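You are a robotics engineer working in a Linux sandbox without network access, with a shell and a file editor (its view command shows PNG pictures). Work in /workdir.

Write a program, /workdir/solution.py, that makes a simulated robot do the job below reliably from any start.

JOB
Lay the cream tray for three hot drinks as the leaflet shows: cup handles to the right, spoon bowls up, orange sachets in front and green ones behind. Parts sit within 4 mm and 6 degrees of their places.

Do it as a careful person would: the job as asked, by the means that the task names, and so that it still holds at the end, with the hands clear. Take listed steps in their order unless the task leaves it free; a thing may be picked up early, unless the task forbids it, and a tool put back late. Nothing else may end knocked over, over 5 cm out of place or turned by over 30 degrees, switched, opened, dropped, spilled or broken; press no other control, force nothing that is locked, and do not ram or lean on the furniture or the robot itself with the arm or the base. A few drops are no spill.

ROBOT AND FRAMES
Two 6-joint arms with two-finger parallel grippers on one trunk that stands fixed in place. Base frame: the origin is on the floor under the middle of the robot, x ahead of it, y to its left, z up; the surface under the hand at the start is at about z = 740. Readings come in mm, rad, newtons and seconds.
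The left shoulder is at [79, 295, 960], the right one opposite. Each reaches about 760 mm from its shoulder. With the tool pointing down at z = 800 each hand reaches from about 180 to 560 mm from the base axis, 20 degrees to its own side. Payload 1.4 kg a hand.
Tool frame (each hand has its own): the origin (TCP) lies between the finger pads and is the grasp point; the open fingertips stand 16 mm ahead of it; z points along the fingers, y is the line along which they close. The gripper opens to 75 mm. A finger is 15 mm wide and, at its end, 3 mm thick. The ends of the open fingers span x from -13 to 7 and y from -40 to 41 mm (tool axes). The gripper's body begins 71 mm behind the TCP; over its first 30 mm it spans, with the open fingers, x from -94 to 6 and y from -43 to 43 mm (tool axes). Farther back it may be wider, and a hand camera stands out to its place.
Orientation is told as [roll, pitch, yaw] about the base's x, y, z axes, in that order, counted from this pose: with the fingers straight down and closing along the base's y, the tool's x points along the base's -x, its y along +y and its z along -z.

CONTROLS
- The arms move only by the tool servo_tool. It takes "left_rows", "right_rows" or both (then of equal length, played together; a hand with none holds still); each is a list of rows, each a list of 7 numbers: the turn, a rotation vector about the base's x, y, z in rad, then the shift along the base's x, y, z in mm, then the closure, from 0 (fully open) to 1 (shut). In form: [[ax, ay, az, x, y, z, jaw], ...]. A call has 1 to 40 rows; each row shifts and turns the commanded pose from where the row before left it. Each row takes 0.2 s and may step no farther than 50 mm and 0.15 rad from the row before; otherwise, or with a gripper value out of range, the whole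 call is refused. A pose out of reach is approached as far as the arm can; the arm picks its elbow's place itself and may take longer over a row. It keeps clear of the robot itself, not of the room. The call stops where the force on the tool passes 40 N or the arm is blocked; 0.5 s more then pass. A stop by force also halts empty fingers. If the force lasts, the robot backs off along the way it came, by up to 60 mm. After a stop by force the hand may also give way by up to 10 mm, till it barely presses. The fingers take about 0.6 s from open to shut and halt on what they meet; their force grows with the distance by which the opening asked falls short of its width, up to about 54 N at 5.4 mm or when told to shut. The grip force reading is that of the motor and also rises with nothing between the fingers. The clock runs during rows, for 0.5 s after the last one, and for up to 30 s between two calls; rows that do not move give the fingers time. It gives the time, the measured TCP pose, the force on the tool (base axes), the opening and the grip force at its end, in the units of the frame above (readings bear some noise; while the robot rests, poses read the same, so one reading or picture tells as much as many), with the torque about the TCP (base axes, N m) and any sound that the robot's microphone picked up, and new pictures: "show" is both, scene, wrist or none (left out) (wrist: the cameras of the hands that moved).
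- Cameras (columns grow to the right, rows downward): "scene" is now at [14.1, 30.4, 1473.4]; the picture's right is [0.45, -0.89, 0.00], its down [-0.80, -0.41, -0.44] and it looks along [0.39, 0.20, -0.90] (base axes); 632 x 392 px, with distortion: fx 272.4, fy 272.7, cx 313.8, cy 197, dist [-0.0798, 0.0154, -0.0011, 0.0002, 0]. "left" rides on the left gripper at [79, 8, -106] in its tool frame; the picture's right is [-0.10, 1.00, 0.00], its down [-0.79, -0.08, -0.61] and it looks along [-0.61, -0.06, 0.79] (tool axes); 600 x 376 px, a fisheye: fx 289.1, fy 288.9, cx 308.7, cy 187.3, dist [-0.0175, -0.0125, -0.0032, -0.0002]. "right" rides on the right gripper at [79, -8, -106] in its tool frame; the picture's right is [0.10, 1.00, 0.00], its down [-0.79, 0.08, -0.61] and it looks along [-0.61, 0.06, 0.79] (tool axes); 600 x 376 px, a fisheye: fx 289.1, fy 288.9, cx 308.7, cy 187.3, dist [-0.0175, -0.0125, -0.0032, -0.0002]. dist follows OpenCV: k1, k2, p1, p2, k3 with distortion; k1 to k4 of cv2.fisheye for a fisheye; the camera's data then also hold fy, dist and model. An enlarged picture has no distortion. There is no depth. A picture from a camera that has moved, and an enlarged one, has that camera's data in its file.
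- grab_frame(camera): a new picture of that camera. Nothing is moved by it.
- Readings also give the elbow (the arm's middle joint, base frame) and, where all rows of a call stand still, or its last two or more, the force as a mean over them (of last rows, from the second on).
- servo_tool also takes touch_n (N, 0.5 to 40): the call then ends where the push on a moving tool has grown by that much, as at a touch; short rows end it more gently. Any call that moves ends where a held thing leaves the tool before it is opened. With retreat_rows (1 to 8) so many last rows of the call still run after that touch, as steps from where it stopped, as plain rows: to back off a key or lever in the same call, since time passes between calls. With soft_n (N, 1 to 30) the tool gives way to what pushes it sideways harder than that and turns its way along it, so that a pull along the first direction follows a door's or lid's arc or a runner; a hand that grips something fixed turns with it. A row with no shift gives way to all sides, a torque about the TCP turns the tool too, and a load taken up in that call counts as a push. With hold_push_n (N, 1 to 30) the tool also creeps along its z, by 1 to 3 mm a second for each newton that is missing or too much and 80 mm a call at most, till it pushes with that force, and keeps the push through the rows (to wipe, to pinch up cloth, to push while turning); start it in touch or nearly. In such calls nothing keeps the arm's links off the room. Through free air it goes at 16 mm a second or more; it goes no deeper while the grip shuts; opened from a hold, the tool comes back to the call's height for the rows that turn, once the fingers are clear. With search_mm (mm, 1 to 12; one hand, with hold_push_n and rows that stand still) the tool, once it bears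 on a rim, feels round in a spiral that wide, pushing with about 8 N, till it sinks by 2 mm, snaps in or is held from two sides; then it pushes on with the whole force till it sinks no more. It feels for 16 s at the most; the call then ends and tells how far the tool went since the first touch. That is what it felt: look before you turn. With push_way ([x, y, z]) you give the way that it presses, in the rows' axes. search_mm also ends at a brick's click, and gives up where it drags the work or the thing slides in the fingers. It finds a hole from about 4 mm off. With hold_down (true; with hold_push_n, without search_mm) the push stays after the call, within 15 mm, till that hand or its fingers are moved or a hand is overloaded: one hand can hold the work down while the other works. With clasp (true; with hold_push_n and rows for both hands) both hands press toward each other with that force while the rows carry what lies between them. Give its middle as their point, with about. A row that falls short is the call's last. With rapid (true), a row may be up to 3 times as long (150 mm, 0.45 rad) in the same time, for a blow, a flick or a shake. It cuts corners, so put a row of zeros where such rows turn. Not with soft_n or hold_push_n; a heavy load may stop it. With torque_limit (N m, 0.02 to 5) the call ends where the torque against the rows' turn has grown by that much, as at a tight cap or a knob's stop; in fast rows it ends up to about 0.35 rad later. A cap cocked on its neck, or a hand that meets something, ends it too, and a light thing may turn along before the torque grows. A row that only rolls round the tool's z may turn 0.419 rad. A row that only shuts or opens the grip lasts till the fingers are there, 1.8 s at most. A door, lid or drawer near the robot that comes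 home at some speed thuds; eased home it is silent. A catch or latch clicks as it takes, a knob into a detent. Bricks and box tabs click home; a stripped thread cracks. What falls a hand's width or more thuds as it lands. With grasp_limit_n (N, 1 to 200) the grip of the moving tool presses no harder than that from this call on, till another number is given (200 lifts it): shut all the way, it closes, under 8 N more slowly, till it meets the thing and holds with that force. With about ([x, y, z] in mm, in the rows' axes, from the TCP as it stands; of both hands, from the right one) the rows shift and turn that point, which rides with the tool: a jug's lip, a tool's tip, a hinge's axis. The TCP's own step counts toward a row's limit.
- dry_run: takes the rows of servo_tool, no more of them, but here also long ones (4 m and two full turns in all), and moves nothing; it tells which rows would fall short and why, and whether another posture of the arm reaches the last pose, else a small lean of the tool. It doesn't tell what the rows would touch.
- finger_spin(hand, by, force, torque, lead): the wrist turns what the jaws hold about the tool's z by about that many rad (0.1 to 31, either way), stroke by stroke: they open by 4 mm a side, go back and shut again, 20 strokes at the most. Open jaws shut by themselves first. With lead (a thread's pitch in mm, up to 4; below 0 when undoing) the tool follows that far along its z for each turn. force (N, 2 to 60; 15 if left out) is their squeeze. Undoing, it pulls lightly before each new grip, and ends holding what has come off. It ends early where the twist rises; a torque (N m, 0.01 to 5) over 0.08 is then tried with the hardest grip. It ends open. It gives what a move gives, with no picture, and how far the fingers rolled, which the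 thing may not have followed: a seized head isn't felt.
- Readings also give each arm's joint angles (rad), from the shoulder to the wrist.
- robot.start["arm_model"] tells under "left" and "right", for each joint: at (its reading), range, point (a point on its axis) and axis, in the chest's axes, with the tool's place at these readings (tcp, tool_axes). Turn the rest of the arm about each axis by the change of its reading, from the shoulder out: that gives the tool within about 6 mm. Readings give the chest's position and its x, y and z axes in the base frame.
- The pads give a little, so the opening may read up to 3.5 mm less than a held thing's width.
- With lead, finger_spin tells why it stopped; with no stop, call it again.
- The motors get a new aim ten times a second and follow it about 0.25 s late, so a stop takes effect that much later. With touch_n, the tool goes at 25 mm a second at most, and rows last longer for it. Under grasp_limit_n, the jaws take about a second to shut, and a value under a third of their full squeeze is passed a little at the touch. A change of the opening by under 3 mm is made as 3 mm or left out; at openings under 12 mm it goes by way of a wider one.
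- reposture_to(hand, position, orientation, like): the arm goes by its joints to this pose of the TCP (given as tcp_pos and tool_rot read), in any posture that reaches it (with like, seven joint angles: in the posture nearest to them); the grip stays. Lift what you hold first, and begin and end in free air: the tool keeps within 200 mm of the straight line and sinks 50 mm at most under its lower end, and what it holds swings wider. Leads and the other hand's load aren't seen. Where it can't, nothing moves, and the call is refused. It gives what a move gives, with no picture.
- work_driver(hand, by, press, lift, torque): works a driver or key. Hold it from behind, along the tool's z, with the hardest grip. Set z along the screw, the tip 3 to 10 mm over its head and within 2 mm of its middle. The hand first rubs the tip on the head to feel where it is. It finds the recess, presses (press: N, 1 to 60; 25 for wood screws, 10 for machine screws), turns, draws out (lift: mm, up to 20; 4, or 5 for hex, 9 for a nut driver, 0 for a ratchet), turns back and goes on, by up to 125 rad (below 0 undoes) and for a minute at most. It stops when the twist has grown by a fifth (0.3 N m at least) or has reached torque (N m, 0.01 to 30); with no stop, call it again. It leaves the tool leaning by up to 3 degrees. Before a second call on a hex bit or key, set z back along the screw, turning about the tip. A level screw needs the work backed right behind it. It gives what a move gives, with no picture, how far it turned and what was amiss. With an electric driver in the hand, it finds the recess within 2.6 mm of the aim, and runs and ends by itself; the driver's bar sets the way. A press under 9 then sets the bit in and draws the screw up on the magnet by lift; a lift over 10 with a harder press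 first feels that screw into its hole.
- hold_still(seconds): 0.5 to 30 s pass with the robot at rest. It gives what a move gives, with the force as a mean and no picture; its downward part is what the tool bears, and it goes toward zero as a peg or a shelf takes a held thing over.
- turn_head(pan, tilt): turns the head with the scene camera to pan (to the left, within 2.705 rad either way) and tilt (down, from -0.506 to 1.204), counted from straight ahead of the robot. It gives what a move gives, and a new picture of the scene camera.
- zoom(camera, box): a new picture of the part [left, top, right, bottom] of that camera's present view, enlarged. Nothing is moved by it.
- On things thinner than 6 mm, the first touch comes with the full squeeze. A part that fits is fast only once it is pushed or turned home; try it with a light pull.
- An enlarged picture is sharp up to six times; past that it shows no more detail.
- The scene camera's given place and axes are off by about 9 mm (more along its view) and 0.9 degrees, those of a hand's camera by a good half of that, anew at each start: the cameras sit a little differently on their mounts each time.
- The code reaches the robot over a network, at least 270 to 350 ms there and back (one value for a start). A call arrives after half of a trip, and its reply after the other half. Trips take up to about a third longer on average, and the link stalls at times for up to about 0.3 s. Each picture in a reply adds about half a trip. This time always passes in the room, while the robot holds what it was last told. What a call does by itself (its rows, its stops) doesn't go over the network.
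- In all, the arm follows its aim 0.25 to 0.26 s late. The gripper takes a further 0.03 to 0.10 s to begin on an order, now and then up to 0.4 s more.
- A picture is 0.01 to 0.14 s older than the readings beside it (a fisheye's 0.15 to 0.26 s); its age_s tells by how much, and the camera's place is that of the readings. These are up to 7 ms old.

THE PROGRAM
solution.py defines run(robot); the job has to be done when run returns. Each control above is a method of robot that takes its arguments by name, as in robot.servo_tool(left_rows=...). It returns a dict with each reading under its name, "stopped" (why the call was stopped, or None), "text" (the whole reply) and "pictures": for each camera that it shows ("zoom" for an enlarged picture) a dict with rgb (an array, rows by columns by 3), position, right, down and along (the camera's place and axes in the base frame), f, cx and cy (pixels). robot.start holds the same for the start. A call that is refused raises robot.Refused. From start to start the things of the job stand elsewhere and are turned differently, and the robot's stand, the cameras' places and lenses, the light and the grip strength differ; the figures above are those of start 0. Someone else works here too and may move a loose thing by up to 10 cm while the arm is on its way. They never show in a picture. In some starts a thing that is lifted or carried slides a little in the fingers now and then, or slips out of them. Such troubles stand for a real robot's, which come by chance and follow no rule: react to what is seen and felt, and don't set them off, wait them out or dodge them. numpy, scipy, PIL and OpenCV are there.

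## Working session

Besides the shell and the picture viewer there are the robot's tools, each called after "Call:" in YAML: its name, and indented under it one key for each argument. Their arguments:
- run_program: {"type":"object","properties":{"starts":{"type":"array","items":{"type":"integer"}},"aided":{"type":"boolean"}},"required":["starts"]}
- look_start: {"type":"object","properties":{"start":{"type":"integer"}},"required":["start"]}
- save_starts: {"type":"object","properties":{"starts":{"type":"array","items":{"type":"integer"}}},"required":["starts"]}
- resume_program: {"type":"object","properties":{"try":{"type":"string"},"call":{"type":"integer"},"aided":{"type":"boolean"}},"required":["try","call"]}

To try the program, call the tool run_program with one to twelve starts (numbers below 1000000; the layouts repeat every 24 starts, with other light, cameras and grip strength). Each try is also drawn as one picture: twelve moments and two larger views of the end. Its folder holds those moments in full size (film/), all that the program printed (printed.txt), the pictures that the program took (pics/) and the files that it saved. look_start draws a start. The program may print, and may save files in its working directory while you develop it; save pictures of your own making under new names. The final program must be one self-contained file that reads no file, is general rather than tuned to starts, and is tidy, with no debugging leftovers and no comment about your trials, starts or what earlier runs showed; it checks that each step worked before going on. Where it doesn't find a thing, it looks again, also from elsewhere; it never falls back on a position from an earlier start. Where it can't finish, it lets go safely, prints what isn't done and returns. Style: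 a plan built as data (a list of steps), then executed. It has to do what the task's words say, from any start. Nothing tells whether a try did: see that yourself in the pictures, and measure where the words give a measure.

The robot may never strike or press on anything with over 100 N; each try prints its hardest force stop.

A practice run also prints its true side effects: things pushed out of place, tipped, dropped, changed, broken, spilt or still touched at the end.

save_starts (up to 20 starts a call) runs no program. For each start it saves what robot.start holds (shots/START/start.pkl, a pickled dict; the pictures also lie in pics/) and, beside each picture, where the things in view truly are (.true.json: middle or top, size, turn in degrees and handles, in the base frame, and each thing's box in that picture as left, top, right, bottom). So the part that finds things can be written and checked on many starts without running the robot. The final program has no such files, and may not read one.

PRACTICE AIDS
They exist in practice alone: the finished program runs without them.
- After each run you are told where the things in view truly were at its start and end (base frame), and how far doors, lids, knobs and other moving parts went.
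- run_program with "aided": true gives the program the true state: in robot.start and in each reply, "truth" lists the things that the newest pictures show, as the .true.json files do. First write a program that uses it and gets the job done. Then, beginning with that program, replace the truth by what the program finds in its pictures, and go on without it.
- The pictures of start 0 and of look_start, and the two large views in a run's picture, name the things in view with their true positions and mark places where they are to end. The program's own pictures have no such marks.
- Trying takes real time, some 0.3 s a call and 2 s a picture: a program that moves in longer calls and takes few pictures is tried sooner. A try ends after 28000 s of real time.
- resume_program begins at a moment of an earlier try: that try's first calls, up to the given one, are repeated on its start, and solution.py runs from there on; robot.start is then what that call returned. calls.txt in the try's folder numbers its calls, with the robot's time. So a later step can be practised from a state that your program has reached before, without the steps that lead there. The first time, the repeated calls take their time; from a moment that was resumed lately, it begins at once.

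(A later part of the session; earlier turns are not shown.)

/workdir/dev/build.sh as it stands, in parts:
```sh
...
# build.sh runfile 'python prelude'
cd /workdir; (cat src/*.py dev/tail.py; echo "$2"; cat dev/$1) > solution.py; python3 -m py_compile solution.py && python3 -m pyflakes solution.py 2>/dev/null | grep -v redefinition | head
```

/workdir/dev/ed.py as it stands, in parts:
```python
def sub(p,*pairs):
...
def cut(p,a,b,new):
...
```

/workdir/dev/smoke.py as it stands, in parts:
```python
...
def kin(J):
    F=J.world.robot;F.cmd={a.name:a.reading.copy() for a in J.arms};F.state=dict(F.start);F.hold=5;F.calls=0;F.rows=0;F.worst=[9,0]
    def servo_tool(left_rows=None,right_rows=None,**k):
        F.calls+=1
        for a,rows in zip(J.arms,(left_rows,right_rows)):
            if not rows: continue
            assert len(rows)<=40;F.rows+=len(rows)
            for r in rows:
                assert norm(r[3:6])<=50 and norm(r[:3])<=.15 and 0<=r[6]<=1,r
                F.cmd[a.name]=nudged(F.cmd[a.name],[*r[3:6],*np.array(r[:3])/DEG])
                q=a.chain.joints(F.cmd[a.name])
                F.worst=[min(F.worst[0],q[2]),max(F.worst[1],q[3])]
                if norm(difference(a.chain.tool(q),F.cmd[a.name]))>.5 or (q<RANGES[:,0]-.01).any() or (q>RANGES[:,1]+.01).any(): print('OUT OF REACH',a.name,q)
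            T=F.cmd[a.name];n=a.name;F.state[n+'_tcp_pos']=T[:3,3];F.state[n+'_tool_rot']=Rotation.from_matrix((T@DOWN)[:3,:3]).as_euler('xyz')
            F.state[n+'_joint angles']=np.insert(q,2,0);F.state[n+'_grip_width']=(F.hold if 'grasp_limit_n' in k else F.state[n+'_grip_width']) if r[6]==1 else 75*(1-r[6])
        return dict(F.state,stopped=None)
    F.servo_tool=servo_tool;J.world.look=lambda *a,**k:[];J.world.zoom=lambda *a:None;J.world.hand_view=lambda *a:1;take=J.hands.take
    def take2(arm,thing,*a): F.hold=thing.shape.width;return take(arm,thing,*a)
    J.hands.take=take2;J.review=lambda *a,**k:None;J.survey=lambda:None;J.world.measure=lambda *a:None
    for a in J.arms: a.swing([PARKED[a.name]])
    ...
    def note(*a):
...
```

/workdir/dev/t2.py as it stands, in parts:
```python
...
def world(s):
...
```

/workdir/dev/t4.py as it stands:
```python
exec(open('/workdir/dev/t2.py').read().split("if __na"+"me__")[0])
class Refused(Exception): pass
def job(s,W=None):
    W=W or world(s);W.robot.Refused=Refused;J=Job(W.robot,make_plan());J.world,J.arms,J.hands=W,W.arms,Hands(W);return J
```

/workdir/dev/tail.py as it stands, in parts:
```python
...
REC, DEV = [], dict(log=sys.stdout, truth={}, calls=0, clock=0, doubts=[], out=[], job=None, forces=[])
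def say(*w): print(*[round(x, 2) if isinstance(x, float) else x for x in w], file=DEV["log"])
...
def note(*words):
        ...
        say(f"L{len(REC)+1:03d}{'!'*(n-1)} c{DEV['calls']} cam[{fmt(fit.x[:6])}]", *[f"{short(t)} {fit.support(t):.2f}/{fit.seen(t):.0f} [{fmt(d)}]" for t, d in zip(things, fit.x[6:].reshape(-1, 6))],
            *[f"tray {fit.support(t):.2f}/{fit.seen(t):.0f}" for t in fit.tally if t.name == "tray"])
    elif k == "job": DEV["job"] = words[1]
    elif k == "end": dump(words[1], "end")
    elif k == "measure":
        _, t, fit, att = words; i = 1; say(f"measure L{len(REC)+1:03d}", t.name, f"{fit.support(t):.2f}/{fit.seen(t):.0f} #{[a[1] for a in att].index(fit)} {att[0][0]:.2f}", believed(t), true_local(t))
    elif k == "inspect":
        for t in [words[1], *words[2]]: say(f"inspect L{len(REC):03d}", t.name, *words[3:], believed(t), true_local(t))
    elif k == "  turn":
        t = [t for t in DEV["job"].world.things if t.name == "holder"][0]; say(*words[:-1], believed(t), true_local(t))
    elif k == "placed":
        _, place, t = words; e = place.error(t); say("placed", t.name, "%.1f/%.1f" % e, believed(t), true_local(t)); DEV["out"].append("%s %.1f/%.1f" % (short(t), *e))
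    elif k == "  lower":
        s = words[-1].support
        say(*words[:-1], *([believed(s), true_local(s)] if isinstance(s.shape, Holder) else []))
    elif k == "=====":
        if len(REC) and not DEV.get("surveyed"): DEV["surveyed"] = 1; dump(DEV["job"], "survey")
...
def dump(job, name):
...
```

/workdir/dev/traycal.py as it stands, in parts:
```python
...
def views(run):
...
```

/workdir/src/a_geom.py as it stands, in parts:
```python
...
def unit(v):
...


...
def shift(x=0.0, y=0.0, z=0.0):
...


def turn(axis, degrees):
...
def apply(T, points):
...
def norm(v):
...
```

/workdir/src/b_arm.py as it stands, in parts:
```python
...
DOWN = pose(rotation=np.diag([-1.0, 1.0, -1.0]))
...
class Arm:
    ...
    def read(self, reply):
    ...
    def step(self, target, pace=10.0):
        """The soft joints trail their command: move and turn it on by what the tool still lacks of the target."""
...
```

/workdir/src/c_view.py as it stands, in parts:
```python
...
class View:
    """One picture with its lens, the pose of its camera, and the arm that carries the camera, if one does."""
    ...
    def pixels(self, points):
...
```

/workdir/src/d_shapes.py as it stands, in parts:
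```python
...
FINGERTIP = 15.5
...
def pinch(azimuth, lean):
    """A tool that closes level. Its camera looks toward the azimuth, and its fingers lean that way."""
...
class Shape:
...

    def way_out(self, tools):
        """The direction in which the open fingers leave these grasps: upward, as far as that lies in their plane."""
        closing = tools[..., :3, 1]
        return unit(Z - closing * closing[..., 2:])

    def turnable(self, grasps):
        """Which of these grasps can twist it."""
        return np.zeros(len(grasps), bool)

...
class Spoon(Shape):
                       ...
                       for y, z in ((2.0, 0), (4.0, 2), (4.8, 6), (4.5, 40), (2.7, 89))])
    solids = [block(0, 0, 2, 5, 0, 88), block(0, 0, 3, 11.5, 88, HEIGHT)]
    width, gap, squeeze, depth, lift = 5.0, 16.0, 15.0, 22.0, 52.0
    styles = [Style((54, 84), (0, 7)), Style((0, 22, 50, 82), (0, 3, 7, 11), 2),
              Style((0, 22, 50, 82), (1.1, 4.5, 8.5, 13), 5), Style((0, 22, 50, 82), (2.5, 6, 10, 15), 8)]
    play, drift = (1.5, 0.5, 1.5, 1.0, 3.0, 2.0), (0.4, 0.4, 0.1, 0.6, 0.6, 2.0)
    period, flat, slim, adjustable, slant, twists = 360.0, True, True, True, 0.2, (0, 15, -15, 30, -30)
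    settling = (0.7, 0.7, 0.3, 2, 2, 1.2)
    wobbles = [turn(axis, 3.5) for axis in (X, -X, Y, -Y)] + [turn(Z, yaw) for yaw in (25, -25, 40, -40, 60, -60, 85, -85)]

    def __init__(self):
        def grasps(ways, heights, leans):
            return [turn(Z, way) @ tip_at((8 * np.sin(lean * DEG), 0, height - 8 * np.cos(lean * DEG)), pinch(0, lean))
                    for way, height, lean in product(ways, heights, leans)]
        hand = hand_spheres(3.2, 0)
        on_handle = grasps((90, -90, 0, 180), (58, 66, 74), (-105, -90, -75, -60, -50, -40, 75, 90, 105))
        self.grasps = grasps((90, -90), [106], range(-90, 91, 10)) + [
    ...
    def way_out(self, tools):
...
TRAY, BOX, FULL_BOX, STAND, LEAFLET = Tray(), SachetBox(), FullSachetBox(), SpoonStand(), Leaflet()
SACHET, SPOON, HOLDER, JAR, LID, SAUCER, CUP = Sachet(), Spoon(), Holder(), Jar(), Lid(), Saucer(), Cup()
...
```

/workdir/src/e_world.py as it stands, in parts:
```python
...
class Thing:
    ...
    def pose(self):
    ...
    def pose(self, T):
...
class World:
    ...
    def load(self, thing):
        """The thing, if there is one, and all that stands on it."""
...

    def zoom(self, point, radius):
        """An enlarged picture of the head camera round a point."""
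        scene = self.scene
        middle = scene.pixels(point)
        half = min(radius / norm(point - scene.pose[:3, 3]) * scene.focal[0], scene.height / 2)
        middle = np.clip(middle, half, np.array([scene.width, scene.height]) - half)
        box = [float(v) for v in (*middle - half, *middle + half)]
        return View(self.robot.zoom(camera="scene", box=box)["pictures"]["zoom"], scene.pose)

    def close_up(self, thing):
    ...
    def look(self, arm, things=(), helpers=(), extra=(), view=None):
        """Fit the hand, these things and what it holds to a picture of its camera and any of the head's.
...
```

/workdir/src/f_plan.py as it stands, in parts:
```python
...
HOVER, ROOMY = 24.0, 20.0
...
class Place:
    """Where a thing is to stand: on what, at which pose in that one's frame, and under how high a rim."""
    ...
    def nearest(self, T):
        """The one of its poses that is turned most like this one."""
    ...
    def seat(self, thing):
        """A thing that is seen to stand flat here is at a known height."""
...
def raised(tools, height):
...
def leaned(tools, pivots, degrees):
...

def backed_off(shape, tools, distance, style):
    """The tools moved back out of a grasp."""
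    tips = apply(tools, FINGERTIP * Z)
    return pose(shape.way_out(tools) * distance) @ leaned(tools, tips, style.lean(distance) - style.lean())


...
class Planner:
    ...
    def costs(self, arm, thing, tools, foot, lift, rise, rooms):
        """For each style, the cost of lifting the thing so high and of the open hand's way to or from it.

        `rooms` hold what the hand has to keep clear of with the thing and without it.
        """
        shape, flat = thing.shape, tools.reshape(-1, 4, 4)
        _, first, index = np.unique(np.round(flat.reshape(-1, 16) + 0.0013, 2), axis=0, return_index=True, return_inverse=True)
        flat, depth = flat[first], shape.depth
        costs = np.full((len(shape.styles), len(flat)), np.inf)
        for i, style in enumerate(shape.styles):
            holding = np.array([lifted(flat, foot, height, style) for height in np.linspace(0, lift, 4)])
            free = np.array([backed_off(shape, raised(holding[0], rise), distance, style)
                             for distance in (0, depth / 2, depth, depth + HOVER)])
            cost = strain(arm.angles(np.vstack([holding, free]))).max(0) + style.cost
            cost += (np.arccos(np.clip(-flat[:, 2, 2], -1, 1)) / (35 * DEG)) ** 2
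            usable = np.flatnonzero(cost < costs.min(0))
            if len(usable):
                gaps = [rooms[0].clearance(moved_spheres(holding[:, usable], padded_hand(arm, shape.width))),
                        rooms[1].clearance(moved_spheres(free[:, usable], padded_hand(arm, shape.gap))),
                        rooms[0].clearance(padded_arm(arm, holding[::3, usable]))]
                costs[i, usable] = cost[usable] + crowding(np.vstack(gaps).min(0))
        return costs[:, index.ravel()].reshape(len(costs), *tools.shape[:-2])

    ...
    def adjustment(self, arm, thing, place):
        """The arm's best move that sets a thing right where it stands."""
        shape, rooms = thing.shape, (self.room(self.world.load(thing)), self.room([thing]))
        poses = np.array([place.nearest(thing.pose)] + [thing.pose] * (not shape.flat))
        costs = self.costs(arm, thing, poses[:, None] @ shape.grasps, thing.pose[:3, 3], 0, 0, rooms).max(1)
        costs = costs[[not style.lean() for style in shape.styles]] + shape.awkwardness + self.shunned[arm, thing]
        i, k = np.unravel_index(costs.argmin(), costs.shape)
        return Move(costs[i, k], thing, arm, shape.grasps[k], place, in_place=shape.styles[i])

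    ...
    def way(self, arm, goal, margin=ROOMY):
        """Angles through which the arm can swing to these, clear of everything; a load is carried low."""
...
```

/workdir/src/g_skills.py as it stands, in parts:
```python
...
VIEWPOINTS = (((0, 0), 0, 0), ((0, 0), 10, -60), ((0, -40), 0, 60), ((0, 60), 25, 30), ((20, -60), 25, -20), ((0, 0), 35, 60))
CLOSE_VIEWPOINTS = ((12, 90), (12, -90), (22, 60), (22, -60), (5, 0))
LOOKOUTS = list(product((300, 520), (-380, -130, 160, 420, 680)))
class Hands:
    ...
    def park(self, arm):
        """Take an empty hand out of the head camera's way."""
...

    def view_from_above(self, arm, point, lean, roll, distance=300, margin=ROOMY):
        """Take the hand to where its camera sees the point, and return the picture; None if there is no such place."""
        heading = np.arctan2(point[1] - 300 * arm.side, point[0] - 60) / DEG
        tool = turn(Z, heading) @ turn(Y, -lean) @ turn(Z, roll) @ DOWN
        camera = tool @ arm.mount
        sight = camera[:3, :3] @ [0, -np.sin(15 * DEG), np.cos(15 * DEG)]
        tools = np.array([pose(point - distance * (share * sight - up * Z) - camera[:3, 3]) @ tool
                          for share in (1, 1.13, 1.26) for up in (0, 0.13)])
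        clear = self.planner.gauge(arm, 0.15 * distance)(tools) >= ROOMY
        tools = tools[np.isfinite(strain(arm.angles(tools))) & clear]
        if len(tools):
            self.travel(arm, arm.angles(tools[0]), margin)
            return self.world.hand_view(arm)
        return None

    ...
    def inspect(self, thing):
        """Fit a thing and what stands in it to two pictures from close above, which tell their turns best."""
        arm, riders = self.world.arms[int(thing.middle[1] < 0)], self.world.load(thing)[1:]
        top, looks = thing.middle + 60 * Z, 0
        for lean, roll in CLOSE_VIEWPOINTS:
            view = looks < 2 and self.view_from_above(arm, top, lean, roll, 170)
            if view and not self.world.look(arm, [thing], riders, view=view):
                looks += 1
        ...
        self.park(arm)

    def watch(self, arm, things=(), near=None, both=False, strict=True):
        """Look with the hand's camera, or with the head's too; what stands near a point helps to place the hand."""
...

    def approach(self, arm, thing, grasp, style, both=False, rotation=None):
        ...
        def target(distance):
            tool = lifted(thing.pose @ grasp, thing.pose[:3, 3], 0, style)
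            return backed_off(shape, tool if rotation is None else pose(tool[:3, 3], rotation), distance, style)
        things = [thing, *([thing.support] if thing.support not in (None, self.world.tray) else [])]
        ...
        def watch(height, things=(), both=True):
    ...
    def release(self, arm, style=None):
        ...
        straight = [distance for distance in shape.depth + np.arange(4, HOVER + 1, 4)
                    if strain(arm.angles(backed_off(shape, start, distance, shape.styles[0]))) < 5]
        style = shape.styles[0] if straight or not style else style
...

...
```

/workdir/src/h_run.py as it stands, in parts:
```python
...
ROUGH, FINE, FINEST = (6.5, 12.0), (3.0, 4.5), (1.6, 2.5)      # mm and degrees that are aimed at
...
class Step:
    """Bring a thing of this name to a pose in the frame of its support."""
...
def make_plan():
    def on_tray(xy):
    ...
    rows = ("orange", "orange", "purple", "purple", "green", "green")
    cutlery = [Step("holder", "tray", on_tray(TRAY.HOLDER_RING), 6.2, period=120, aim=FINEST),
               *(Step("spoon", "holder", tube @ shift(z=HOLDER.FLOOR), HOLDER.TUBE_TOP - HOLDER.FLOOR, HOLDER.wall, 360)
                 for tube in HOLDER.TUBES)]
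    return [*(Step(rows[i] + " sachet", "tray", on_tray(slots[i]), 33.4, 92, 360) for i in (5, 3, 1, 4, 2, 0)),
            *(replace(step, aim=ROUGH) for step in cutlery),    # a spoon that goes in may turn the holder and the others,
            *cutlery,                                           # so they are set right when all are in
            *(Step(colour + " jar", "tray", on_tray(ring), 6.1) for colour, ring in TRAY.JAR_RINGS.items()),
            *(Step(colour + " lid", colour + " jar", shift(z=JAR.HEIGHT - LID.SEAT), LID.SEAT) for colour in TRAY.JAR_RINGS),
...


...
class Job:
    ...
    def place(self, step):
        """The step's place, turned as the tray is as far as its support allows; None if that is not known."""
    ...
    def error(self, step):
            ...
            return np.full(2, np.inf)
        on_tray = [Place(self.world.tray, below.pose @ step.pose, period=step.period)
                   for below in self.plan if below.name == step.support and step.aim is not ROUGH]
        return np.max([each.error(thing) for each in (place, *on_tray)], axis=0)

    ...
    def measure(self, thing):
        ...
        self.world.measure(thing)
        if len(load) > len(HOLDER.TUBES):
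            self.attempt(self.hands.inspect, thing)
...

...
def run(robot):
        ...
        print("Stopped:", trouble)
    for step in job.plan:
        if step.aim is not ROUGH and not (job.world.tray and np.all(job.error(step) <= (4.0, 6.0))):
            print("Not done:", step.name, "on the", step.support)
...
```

```bash
cd /workdir/dev; cat > e.py <<'EOF'
from ed import *
sub('src/e_world.py',
('''    def zoom(self, point, radius):
        """An enlarged picture of the head camera round a point."""
        scene = self.scene
        middle = scene.pixels(point)
        half = min(radius / norm(point - scene.pose[:3, 3]) * scene.focal[0], scene.height / 2)
        middle = np.clip(middle, half, np.array([scene.width, scene.height]) - half)
        box = [float(v) for v in (*middle - half, *middle + half)]
        return View(self.robot.zoom(camera="scene", box=box)["pictures"]["zoom"], scene.pose)
''','''    def zoom(self, point, radius, view=None):
        """An enlarged picture round a point: of the head's camera, or of the one that has just taken this view."""
        view = view or self.scene
        half = min(radius / norm(point - view.pose[:3, 3]) * view.focal[0], view.height / 2)
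        middle = np.clip(view.pixels(point), half, np.array([view.width, view.height]) - half)
        box = [float(v) for v in (*middle - half, *middle + half)]
        reply = self.robot.zoom(camera=view.arm.name if view.arm else "scene", box=box)
        return View(reply["pictures"]["zoom"], view.pose, view.arm)
'''))
sub('src/d_shapes.py',
('''    def turnable(self, grasps):
        """Which of these grasps can twist it."""
''','''    def way_in(self, tools):
        """The direction from which they come."""
        return self.way_out(tools)

    def turnable(self, grasps):
        """Which of these grasps can twist it."""
'''),
('''    def way_out(self, tools):
        return unit(np.cross(Z,''','''    def way_in(self, tools):
        return unit(np.cross(Z,'''),
("    wobbles = [turn(axis, 3.5) for axis in (X, -X, Y, -Y)] + [turn(Z, yaw) for yaw in (25, -25, 40, -40, 60, -60, 85, -85)]",
 "    wobbles = [turn(axis, 3.5) for axis in (X, -X, Y, -Y)] + [turn(Y, 7), turn(Y, -7)]"))
sub('src/f_plan.py',
('''def backed_off(shape, tools, distance, style):
    """The tools moved back out of a grasp."""
    tips = apply(tools, FINGERTIP * Z)
    return pose(shape.way_out(tools) * distance) @ leaned(tools, tips, style.lean(distance) - style.lean())
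''','''def backed_off(way, tools, distance, style):
    """The tools moved back out of a grasp, along the direction that `way` gives for them."""
    return pose(way(tools) * distance) @ leaned(tools, apply(tools, FINGERTIP * Z), style.lean(distance) - style.lean())
'''),
("backed_off(shape, raised(","backed_off(shape.way_in, raised("),
("thing.pose[:3, 3], 0, 0, rooms).max(1)","thing.pose[:3, 3], lift, 0, rooms).max(1)"),
("        poses = np.array([place.nearest(thing.pose)] + [thing.pose] * (not shape.flat))\n",
 "        seat = place.nearest(thing.pose)\n        poses, lift = (seat[None], 0) if shape.flat else (np.array([seat, thing.pose]), shape.depth)\n"))
s=open('/workdir/src/g_skills.py').read()
s=s.replace("backed_off(shape, tool if","backed_off(shape.way_in, tool if").replace("backed_off(shape, start","backed_off(shape.way_out, start")
open('/workdir/src/g_skills.py','w').write(s)
sub('src/g_skills.py',
("lean, roll, distance=300, margin=ROOMY):","lean, roll, distance=300, steeper=0, margin=ROOMY):"),
("turn(Z, roll) @ DOWN\n        camera","pinch(roll, -steeper)\n        camera"),
("CLOSE_VIEWPOINTS = ((12, 90), (12, -90), (22, 60), (22, -60), (5, 0))","CLOSE_VIEWPOINTS = ((12, 90, 0), (12, 90, 15), (12, -90, 15), (12, -90, 0), (5, 0, 0), (22, 60, 10), (22, -60, 10))"))
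cut('src/g_skills.py',"        top, looks = thing.middle + 60","    def watch(",'''        top, views = thing.middle + 60 * Z, []
        for lean, roll, steeper in CLOSE_VIEWPOINTS:
            view = len(views) < 5 and self.view_from_above(arm, top, lean, roll, 170, steeper)
            if view and not self.world.look(arm, view=view):
                views.append(self.world.zoom(top - 15 * Z, 70, view))
                views[-1].tag = lean, roll, steeper
        self.park(arm)
        note("collect", thing, [self.world.zoom(thing.middle, 125), *views])

''')
sub('src/h_run.py',
('''    cutlery = [Step("holder", "tray", on_tray(TRAY.HOLDER_RING), 6.2, period=120, aim=FINEST),
               *(Step("spoon", "holder", tube @ shift(z=HOLDER.FLOOR), HOLDER.TUBE_TOP - HOLDER.FLOOR, HOLDER.wall, 360)
                 for tube in HOLDER.TUBES)]
''','''
    def cutlery(aim):
        yield Step("holder", "tray", on_tray(TRAY.HOLDER_RING), 6.2, period=120, aim=aim)
        for tube in HOLDER.TUBES:
            yield Step("spoon", "holder", tube @ shift(z=HOLDER.FLOOR), HOLDER.TUBE_TOP - HOLDER.FLOOR, HOLDER.wall, 360)
'''),
('''            *(replace(step, aim=ROUGH) for step in cutlery),    # a spoon that goes in may turn the holder and the others,
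            *cutlery,                                           # so they are set right when all are in
''','''            *cutlery(ROUGH),        # the spoons push the holder about as they go in,
            *cutlery(FINEST),       # so it is set right when all are in
'''),
('''        on_tray = [Place(self.world.tray, below.pose @ step.pose, period=step.period)
                   for below in self.plan if below.name == step.support and step.aim is not ROUGH]
''','''        on_tray = [Place(self.world.tray, below.pose @ step.pose, period=step.period)
                   for below in self.plan[:self.plan.index(step)] if below.name == step.support and below.aim is not ROUGH]
'''),
('''    for step in job.plan:
        if step.aim is not ROUGH and not''','''    for step in {(step.name, step.pose.tobytes()): step for step in job.plan}.values():
        if not'''),
("if len(load) > len(HOLDER.TUBES):","if len(load) > 1 and load[1].shape is SPOON:"))
sub('dev/tail.py',
('''    elif k == "  turn":''','''    elif k == "collect":
        J = DEV["job"]; n = DEV["n"] = DEV.get("n", 0) + 1; dump(J, f"c{n:02d}")
        pickle.dump(dict(views=[dict({a: b for a, b in v.__dict__.items() if a not in ("arm", "gradients", "rgb")}, rgb=v.rgb.astype(np.uint8), arm=v.arm and v.arm.name) for v in words[2]],
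                         truth=DEV["truth"].get("list"), width=J.arms[0].width), open(f"v{n:02d}.pkl", "wb")); say("collect", n)
    elif k == "  turn":'''))
EOF
python3 e.py; cd ..; P=1 W=sachet,holder,spoon TRUE=1 timeout 300 python3 dev/smoke.py 23 19 2>&1 | tail -5; dev/build.sh r_a.py 'ONLY=("holder","spoon")'
```

```text
    ~~~~~~^^^^^^^^^^^^
  File "/workdir/src/g_skills.py", line 72, in inspect
    views[-1].tag = lean, roll, steeper
    ^^^^^^^^^^^^^
AttributeError: 'NoneType' object has no attribute 'tag' and no __dict__ for setting new attributes
```

```bash
cd /workdir; sed -i 's/J.world.zoom=lambda \*a:None;/J.world.zoom=lambda *a:Counter();/' dev/smoke.py; sed -i "s/        if a\[0\]=='inspect'.*/        if a[0]=='collect' and len(J.world.load(a[1]))==4 and not hasattr(J,'seen1'): J.seen1=1;out.append(str([v.tag for v in a[2][1:]]))/" dev/smoke.py; (P=1 W=sachet,holder,spoon TRUE=1 timeout 300 python3 dev/smoke.py 23 19 2>&1 | tail -5) & P=1 W=sachet,holder,spoon TRUE=1 timeout 300 python3 dev/smoke.py 7 18 2>&1 | tail -5; wait
```

```text
23 23 [470 220] 631 [0.64 1.47] gsac10l psac12l osac11l gsac21r> psac21l osac24r> osac13l sspo21rH rel sspo22rH [(12, 90, 0), (12, 90, 15), (12, -90, 15), (12, -90, 0), (22, 60, 10)] As36l rel As4l As1l Ah3l
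19 19 [468 241] 626 [0.64 1.46] psac10l osac10l gsac23r> rel psac18l osac24r> osac12l sspo23rH [(12, 90, 0), (12, 90, 15), (12, -90, 15), (12, -90, 0), (22, 60, 10)] As36l As4l As1l Ah3l
7 7 [416 301] 577 [0.7  1.48] sspo17l [(12, 90, 0), (12, 90, 15), (12, -90, 15), (12, -90, 0), (5, 0, 0)] As21l As4l As2l Ah3l
18 18 [420 120] 590 [0.7 1.4] psac9r psac12l sspo22rH [(12, 90, 0), (12, 90, 15), (12, -90, 15), (12, -90, 0), (5, 0, 0)] As21l As4l As1l Ah3l
```

Call:
run_program:
  starts: [109,139,128,136,145,150]
  aided: true

```text
start 109: the program ran to its end; ended at 4677 s after 2557 calls; force stops 0; side effects: none; picture: runs/034_start109/film.png
truly, at the start (base frame, mm): cream guest tray middle [470.0, 120.0, 768.0], turned -90.0 degrees; red saucer middle [410.0, 515.0, 759.0], turned -90.0 degrees; red cup middle [416.0, -145.0, 775.0], turned 60.0 degrees; green saucer middle [715.0, 418.0, 750.0], turned 171.0 degrees; green cup middle [316.0, -268.0, 775.0], turned -15.0 degrees; blue saucer middle [315.0, 405.0, 759.0], turned -90.0 degrees; blue cup middle [317.0, -150.0, 775.0], turned 10.0 degrees; small mesh holder middle [533.0, 592.0, 783.0], turned 5.0 degrees; little spoon middle [493.0, -312.0, 814.0], turned -90.0 degrees; little spoon middle [535.0, -312.0, 814.0], turned -90.0 degrees; little spoon middle [577.0, -312.0, 814.0], turned -90.0 degrees; green sachet middle [548.0, -227.0, 794.0], turned -90.0 degrees; green sachet middle [521.0, -157.0, 794.0], turned -90.0 degrees; purple sachet middle [575.0, -157.0, 794.0], turned -90.0 degrees; purple sachet middle [521.0, -227.0, 794.0], turned -90.0 degrees; orange sachet middle [575.0, -227.0, 794.0], turned -90.0 degrees
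truly, at the end (base frame, mm): cream guest tray middle [469.0, 120.0, 768.0], turned -90.0 degrees; red saucer middle [410.0, 515.0, 759.0], turned -90.0 degrees; red cup middle [416.0, -145.0, 775.0], turned 60.0 degrees; green saucer middle [715.0, 418.0, 750.0], turned 171.0 degrees; green cup middle [316.0, -268.0, 775.0], turned -15.0 degrees; blue saucer middle [315.0, 405.0, 759.0], turned -90.0 degrees; blue cup middle [316.0, -150.0, 775.0], turned 10.0 degrees; small mesh holder middle [540.0, 271.0, 789.0], turned -93.0 degrees; little spoon middle [556.0, 270.0, 818.0], turned -94.0 degrees; little spoon middle [529.0, 254.0, 818.0], turned 144.0 degrees; little spoon middle [532.0, 289.0, 818.0], turned 27.0 degrees; green sachet middle [548.0, -227.0, 794.0], turned -90.0 degrees; green sachet middle [521.0, -157.0, 794.0], turned -90.0 degrees; purple sachet middle [575.0, -157.0, 794.0], turned -90.0 degrees; purple sachet middle [521.0, -227.0, 794.0], turned -90.0 degrees; orange sachet middle [575.0, -227.0, 794.0], turned -90.0 degrees
Not done: spoon on the holder
hhol 0.3/2.7; sspo 1.3/1.2; sspo 4.1/5.3; sspo 2.9/3.1; sspo 0.8/1.1; sspo 1.3/1.7; sspo 1.0/2.5; sspo 1.9/1.6; sspo 3.1/2.9; sspo 3.9/4.4; sspo 3.9/3.7; sspo 3.9/3.4; sspo 3.7/4.4; sspo 3.7/3.6; sspo 4.3/5.5; sspo 0.7/0.8; sspo 1.2/0.9; hhol 0.8/1.2; sspo 0.7/0.7; hhol 1.0/1.3; sspo 3.6/4.3; sspo 4.2/4.9; sspo 4.3/4.4; sspo 2.6/2.3; sspo 3.8/4.2; sspo 2.5/2.4; sspo 4.2/4.1; sspo 1.4/1.4; sspo 0.6/0.7; sspo 1.5/1.4; sspo 2.3/2.0; sspo 3.6/4.0; sspo 3.4/3.2; sspo 1.5/1.4 calls 2557 clock 4676.0

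start 139: the program ran to its end; ended at 1221 s after 618 calls; force stops 0; side effects: none; picture: runs/034_start139/film.png
truly, at the start (base frame, mm): cream guest tray middle [469.0, 240.0, 768.0], turned -89.0 degrees; red saucer middle [480.0, 780.0, 750.0], turned -91.0 degrees; red cup middle [417.0, -25.0, 775.0], turned 61.0 degrees; green saucer middle [502.0, 512.0, 759.0], turned 92.0 degrees; green cup middle [319.0, -149.0, 775.0], turned -14.0 degrees; blue saucer middle [311.0, 524.0, 759.0], turned -89.0 degrees; blue cup middle [318.0, -31.0, 775.0], turned 11.0 degrees; small mesh holder middle [700.0, 599.0, 776.0], turned -66.0 degrees; little spoon middle [496.0, -191.0, 814.0], turned -89.0 degrees; little spoon middle [538.0, -191.0, 814.0], turned -89.0 degrees; little spoon middle [580.0, -191.0, 814.0], turned -89.0 degrees; green sachet middle [550.0, -106.0, 794.0], turned -89.0 degrees; green sachet middle [522.0, -36.0, 794.0], turned -89.0 degrees; purple sachet middle [576.0, -36.0, 794.0], turned -89.0 degrees; purple sachet middle [523.0, -106.0, 794.0], turned -89.0 degrees; orange sachet middle [577.0, -106.0, 794.0], turned -89.0 degrees
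truly, at the end (base frame, mm): cream guest tray middle [469.0, 240.0, 768.0], turned -89.0 degrees; red saucer middle [480.0, 780.0, 750.0], turned -91.0 degrees; red cup middle [417.0, -25.0, 775.0], turned 61.0 degrees; green saucer middle [502.0, 512.0, 759.0], turned 92.0 degrees; green cup middle [319.0, -149.0, 775.0], turned -14.0 degrees; blue saucer middle [311.0, 524.0, 759.0], turned -89.0 degrees; blue cup middle [318.0, -31.0, 775.0], turned 11.0 degrees; small mesh holder middle [540.0, 389.0, 789.0], turned -90.0 degrees; little spoon middle [557.0, 389.0, 818.0], turned -88.0 degrees; little spoon middle [530.0, 372.0, 818.0], turned 151.0 degrees; little spoon middle [531.0, 405.0, 818.0], turned 34.0 degrees; green sachet middle [550.0, -106.0, 794.0], turned -89.0 degrees; green sachet middle [522.0, -36.0, 794.0], turned -89.0 degrees; purple sachet middle [576.0, -36.0, 794.0], turned -89.0 degrees; purple sachet middle [523.0, -106.0, 794.0], turned -89.0 degrees; orange sachet middle [577.0, -106.0, 794.0], turned -89.0 degrees
hhol 0.6/0.7; sspo 2.5/2.8; sspo 0.4/0.5; sspo 1.0/2.1; sspo 0.4/3.0; sspo 0.5/1.3; hhol 1.3/1.1 calls 618 clock 1219.2

start 128: the program ran to its end; ended at 854 s after 446 calls; force stops 0; side effects: none; picture: runs/034_start128/film.png
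truly, at the start (base frame, mm): cream guest tray middle [412.0, 152.0, 768.0], turned -90.0 degrees; red saucer middle [366.0, 695.0, 750.0], turned -51.0 degrees; red cup middle [359.0, -113.0, 775.0], turned 60.0 degrees; green saucer middle [453.0, 488.0, 759.0], turned 173.0 degrees; green cup middle [284.0, -245.0, 775.0], turned 50.0 degrees; blue saucer middle [257.0, 437.0, 759.0], turned -90.0 degrees; blue cup middle [260.0, -118.0, 775.0], turned 10.0 degrees; small mesh holder middle [651.0, 488.0, 776.0], turned 13.0 degrees; little spoon middle [437.0, -280.0, 814.0], turned -90.0 degrees; little spoon middle [479.0, -280.0, 814.0], turned -90.0 degrees; little spoon middle [521.0, -280.0, 814.0], turned -90.0 degrees; green sachet middle [491.0, -195.0, 794.0], turned -90.0 degrees; green sachet middle [464.0, -125.0, 794.0], turned -90.0 degrees; purple sachet middle [518.0, -125.0, 794.0], turned -90.0 degrees; purple sachet middle [464.0, -195.0, 794.0], turned -90.0 degrees; orange sachet middle [518.0, -195.0, 794.0], turned -90.0 degrees
truly, at the end (base frame, mm): cream guest tray middle [412.0, 152.0, 768.0], turned -90.0 degrees; red saucer middle [366.0, 695.0, 750.0], turned -51.0 degrees; red cup middle [359.0, -113.0, 775.0], turned 60.0 degrees; green saucer middle [453.0, 488.0, 759.0], turned 173.0 degrees; green cup middle [284.0, -245.0, 775.0], turned 50.0 degrees; blue saucer middle [257.0, 437.0, 759.0], turned -90.0 degrees; blue cup middle [260.0, -118.0, 775.0], turned 10.0 degrees; small mesh holder middle [485.0, 301.0, 789.0], turned 35.0 degrees; little spoon middle [505.0, 305.0, 818.0], turned -85.0 degrees; little spoon middle [490.0, -20.0, 764.0], turned 104.0 degrees; little spoon middle [477.0, 284.0, 818.0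], turned 157.0 degrees; green sachet middle [491.0, -195.0, 794.0], turned -90.0 degrees; green sachet middle [464.0, -125.0, 794.0], turned -90.0 degrees; purple sachet middle [518.0, -125.0, 794.0], turned -90.0 degrees; purple sachet middle [464.0, -195.0, 794.0], turned -90.0 degrees; orange sachet middle [518.0, -195.0, 794.0], turned -90.0 degrees
Not done: spoon on the holder
Not done: spoon on the holder
Not done: spoon on the holder
hhol 1.1/2.8; sspo 2.2/2.8; <the spoon slipped from the left hand>; <FOUND spoon False>; sspo 0.4/0.7; <FOUND spoon False>; sspo 0.5/2.4; <FOUND spoon False>; <the spoon cannot be found>; <FOUND spoon False>; <the spoon cannot be found>; <FOUND spoon False>; <the spoon cannot be found>; <FOUND spoon False> calls 446 clock 847.2

start 136: the program ran to its end; ended at 1094 s after 565 calls; force stops 0; side effects: none; picture: runs/034_start136/film.png
truly, at the start (base frame, mm): cream guest tray middle [418.0, 208.0, 768.0], turned -90.0 degrees; red saucer middle [364.0, 655.0, 759.0], turned 178.0 degrees; red cup middle [365.0, -57.0, 775.0], turned 60.0 degrees; green saucer middle [469.0, 487.0, 759.0], turned 88.0 degrees; green cup middle [266.0, -181.0, 775.0], turned -15.0 degrees; blue saucer middle [282.0, 497.0, 759.0], turned 109.0 degrees; blue cup middle [266.0, -62.0, 775.0], turned 10.0 degrees; small mesh holder middle [583.0, 608.0, 781.0], turned 97.0 degrees; little spoon middle [443.0, -224.0, 814.0], turned -90.0 degrees; little spoon middle [485.0, -224.0, 814.0], turned -90.0 degrees; little spoon middle [527.0, -224.0, 814.0], turned -90.0 degrees; green sachet middle [497.0, -139.0, 794.0], turned -90.0 degrees; green sachet middle [470.0, -69.0, 794.0], turned -90.0 degrees; purple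 sachet middle [524.0, -69.0, 794.0], turned -90.0 degrees; purple sachet middle [470.0, -139.0, 794.0], turned -90.0 degrees; orange sachet middle [524.0, -139.0, 794.0], turned -90.0 degrees
truly, at the end (base frame, mm): cream guest tray middle [418.0, 208.0, 768.0], turned -90.0 degrees; red saucer middle [364.0, 655.0, 759.0], turned 178.0 degrees; red cup middle [365.0, -57.0, 775.0], turned 60.0 degrees; green saucer middle [469.0, 487.0, 759.0], turned 88.0 degrees; green cup middle [266.0, -181.0, 775.0], turned -15.0 degrees; blue saucer middle [282.0, 497.0, 759.0], turned 109.0 degrees; blue cup middle [266.0, -62.0, 775.0], turned 10.0 degrees; small mesh holder middle [490.0, 356.0, 789.0], turned 30.0 degrees; little spoon middle [510.0, 357.0, 818.0], turned -84.0 degrees; little spoon middle [479.0, 340.0, 818.0], turned 149.0 degrees; little spoon middle [481.0, 373.0, 818.0], turned 30.0 degrees; green sachet middle [497.0, -139.0, 794.0], turned -90.0 degrees; green sachet middle [470.0, -69.0, 794.0], turned -90.0 degrees; purple sachet middle [524.0, -69.0, 794.0], turned -90.0 degrees; purple sachet middle [470.0, -139.0, 794.0], turned -90.0 degrees; orange sachet middle [524.0, -139.0, 794.0], turned -90.0 degrees
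hhol 0.8/0.5; sspo 2.8/2.4; sspo 0.2/2.0; sspo 1.8/1.7; sspo 0.3/1.4; sspo 1.4/1.1 calls 565 clock 1092.7

start 145: the program ran to its end; ended at 1396 s after 710 calls; force stops 0; side effects: none; picture: runs/034_start145/film.png
truly, at the start (base frame, mm): cream guest tray middle [466.0, 186.0, 768.0], turned -90.0 degrees; red saucer middle [413.0, 623.0, 759.0], turned 99.0 degrees; red cup middle [412.0, -79.0, 775.0], turned 60.0 degrees; green saucer middle [531.0, 476.0, 759.0], turned -90.0 degrees; green cup middle [313.0, -202.0, 775.0], turned -15.0 degrees; blue saucer middle [277.0, 480.0, 759.0], turned -3.0 degrees; blue cup middle [313.0, -84.0, 775.0], turned 10.0 degrees; small mesh holder middle [703.0, 494.0, 776.0], turned 71.0 degrees; little spoon middle [490.0, -246.0, 814.0], turned -90.0 degrees; little spoon middle [574.0, -246.0, 814.0], turned -90.0 degrees; green sachet middle [544.0, -161.0, 794.0], turned -90.0 degrees; green sachet middle [517.0, -91.0, 794.0], turned -90.0 degrees; purple sachet middle [571.0, -91.0, 794.0], turned -90.0 degrees; purple sachet middle [517.0, -161.0, 794.0], turned -90.0 degrees; orange sachet middle [571.0, -161.0, 794.0], turned -90.0 degrees; orange sachet middle [544.0, -91.0, 794.0], turned -90.0 degrees
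truly, at the end (base frame, mm): cream guest tray middle [466.0, 186.0, 768.0], turned -90.0 degrees; red saucer middle [413.0, 623.0, 759.0], turned 99.0 degrees; red cup middle [412.0, -79.0, 775.0], turned 60.0 degrees; green saucer middle [531.0, 476.0, 759.0], turned -90.0 degrees; green cup middle [313.0, -202.0, 775.0], turned -15.0 degrees; blue saucer middle [277.0, 480.0, 759.0], turned -3.0 degrees; blue cup middle [313.0, -84.0, 775.0], turned 10.0 degrees; small mesh holder middle [538.0, 333.0, 789.0], turned 29.0 degrees; little spoon middle [557.0, 333.0, 818.0], turned -90.0 degrees; little spoon middle [530.0, 351.0, 818.0], turned 28.0 degrees; little spoon middle [528.0, 316.0, 818.0], turned 150.0 degrees; green sachet middle [544.0, -161.0, 794.0], turned -90.0 degrees; green sachet middle [517.0, -91.0, 794.0], turned -90.0 degrees; purple sachet middle [571.0, -91.0, 794.0], turned -90.0 degrees; purple sachet middle [517.0, -161.0, 794.0], turned -90.0 degrees; orange sachet middle [571.0, -161.0, 794.0], turned -90.0 degrees
hhol 1.0/0.8; sspo 1.3/1.1; sspo 1.9/1.8; sspo 0.4/1.3; sspo 1.8/2.1; sspo 1.2/1.5; sspo 0.9/0.8; sspo 0.2/0.6; sspo 1.1/1.0 calls 710 clock 1394.1

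start 150: the program ran to its end; ended at 912 s after 477 calls; force stops 0; side effects: none; picture: runs/034_start150/film.png
truly, at the start (base frame, mm): cream guest tray middle [420.0, 170.0, 768.0], turned -90.0 degrees; red saucer middle [245.0, 668.0, 752.0], turned 2.0 degrees; red cup middle [366.0, -95.0, 775.0], turned 60.0 degrees; green saucer middle [485.0, 460.0, 759.0], turned -90.0 degrees; green cup middle [267.0, -218.0, 775.0], turned -15.0 degrees; blue saucer middle [265.0, 455.0, 759.0], turned -90.0 degrees; blue cup middle [267.0, -100.0, 775.0], turned 10.0 degrees; small mesh holder middle [654.0, 546.0, 776.0], turned -131.0 degrees; little spoon middle [444.0, -262.0, 814.0], turned -90.0 degrees; little spoon middle [486.0, -262.0, 814.0], turned -90.0 degrees; little spoon middle [528.0, -262.0, 814.0], turned -90.0 degrees; green sachet middle [498.0, -177.0, 794.0], turned -90.0 degrees; green sachet middle [471.0, -107.0, 794.0], turned -90.0 degrees; purple sachet middle [525.0, -107.0, 794.0], turned -90.0 degrees; purple sachet middle [471.0, -177.0, 794.0], turned -90.0 degrees; orange sachet middle [525.0, -177.0, 794.0], turned -90.0 degrees
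truly, at the end (base frame, mm): cream guest tray middle [420.0, 170.0, 768.0], turned -90.0 degrees; red saucer middle [245.0, 668.0, 752.0], turned 2.0 degrees; red cup middle [366.0, -95.0, 775.0], turned 60.0 degrees; green saucer middle [485.0, 460.0, 759.0], turned -90.0 degrees; green cup middle [267.0, -218.0, 775.0], turned -15.0 degrees; blue saucer middle [265.0, 455.0, 759.0], turned -90.0 degrees; blue cup middle [267.0, -100.0, 775.0], turned 10.0 degrees; small mesh holder middle [493.0, 317.0, 789.0], turned -90.0 degrees; little spoon middle [510.0, 317.0, 818.0], turned -92.0 degrees; little spoon middle [483.0, 300.0, 818.0], turned 150.0 degrees; little spoon middle [440.0, 287.0, 755.0], turned -3.0 degrees; green sachet middle [498.0, -177.0, 794.0], turned -90.0 degrees; green sachet middle [471.0, -107.0, 794.0], turned -90.0 degrees; purple sachet middle [525.0, -107.0, 794.0], turned -90.0 degrees; purple sachet middle [471.0, -177.0, 794.0], turned -90.0 degrees; orange sachet middle [525.0, -177.0, 794.0], turned -90.0 degrees
Not done: spoon on the holder
hhol 0.2/0.5; sspo 0.7/0.9; sspo 0.8/2.4; sspo 0.8/0.7; <the spoon slipped from the left hand>; <FOUND spoon True>; <there is no way to bring the spoon to its place>; <there is no way to bring the spoon to its place>; <there is no way to bring the spoon to its place>; <there is no way to bring the spoon to its place>; <there is no way to bring the spoon to its place> calls 477 clock 901.4
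```

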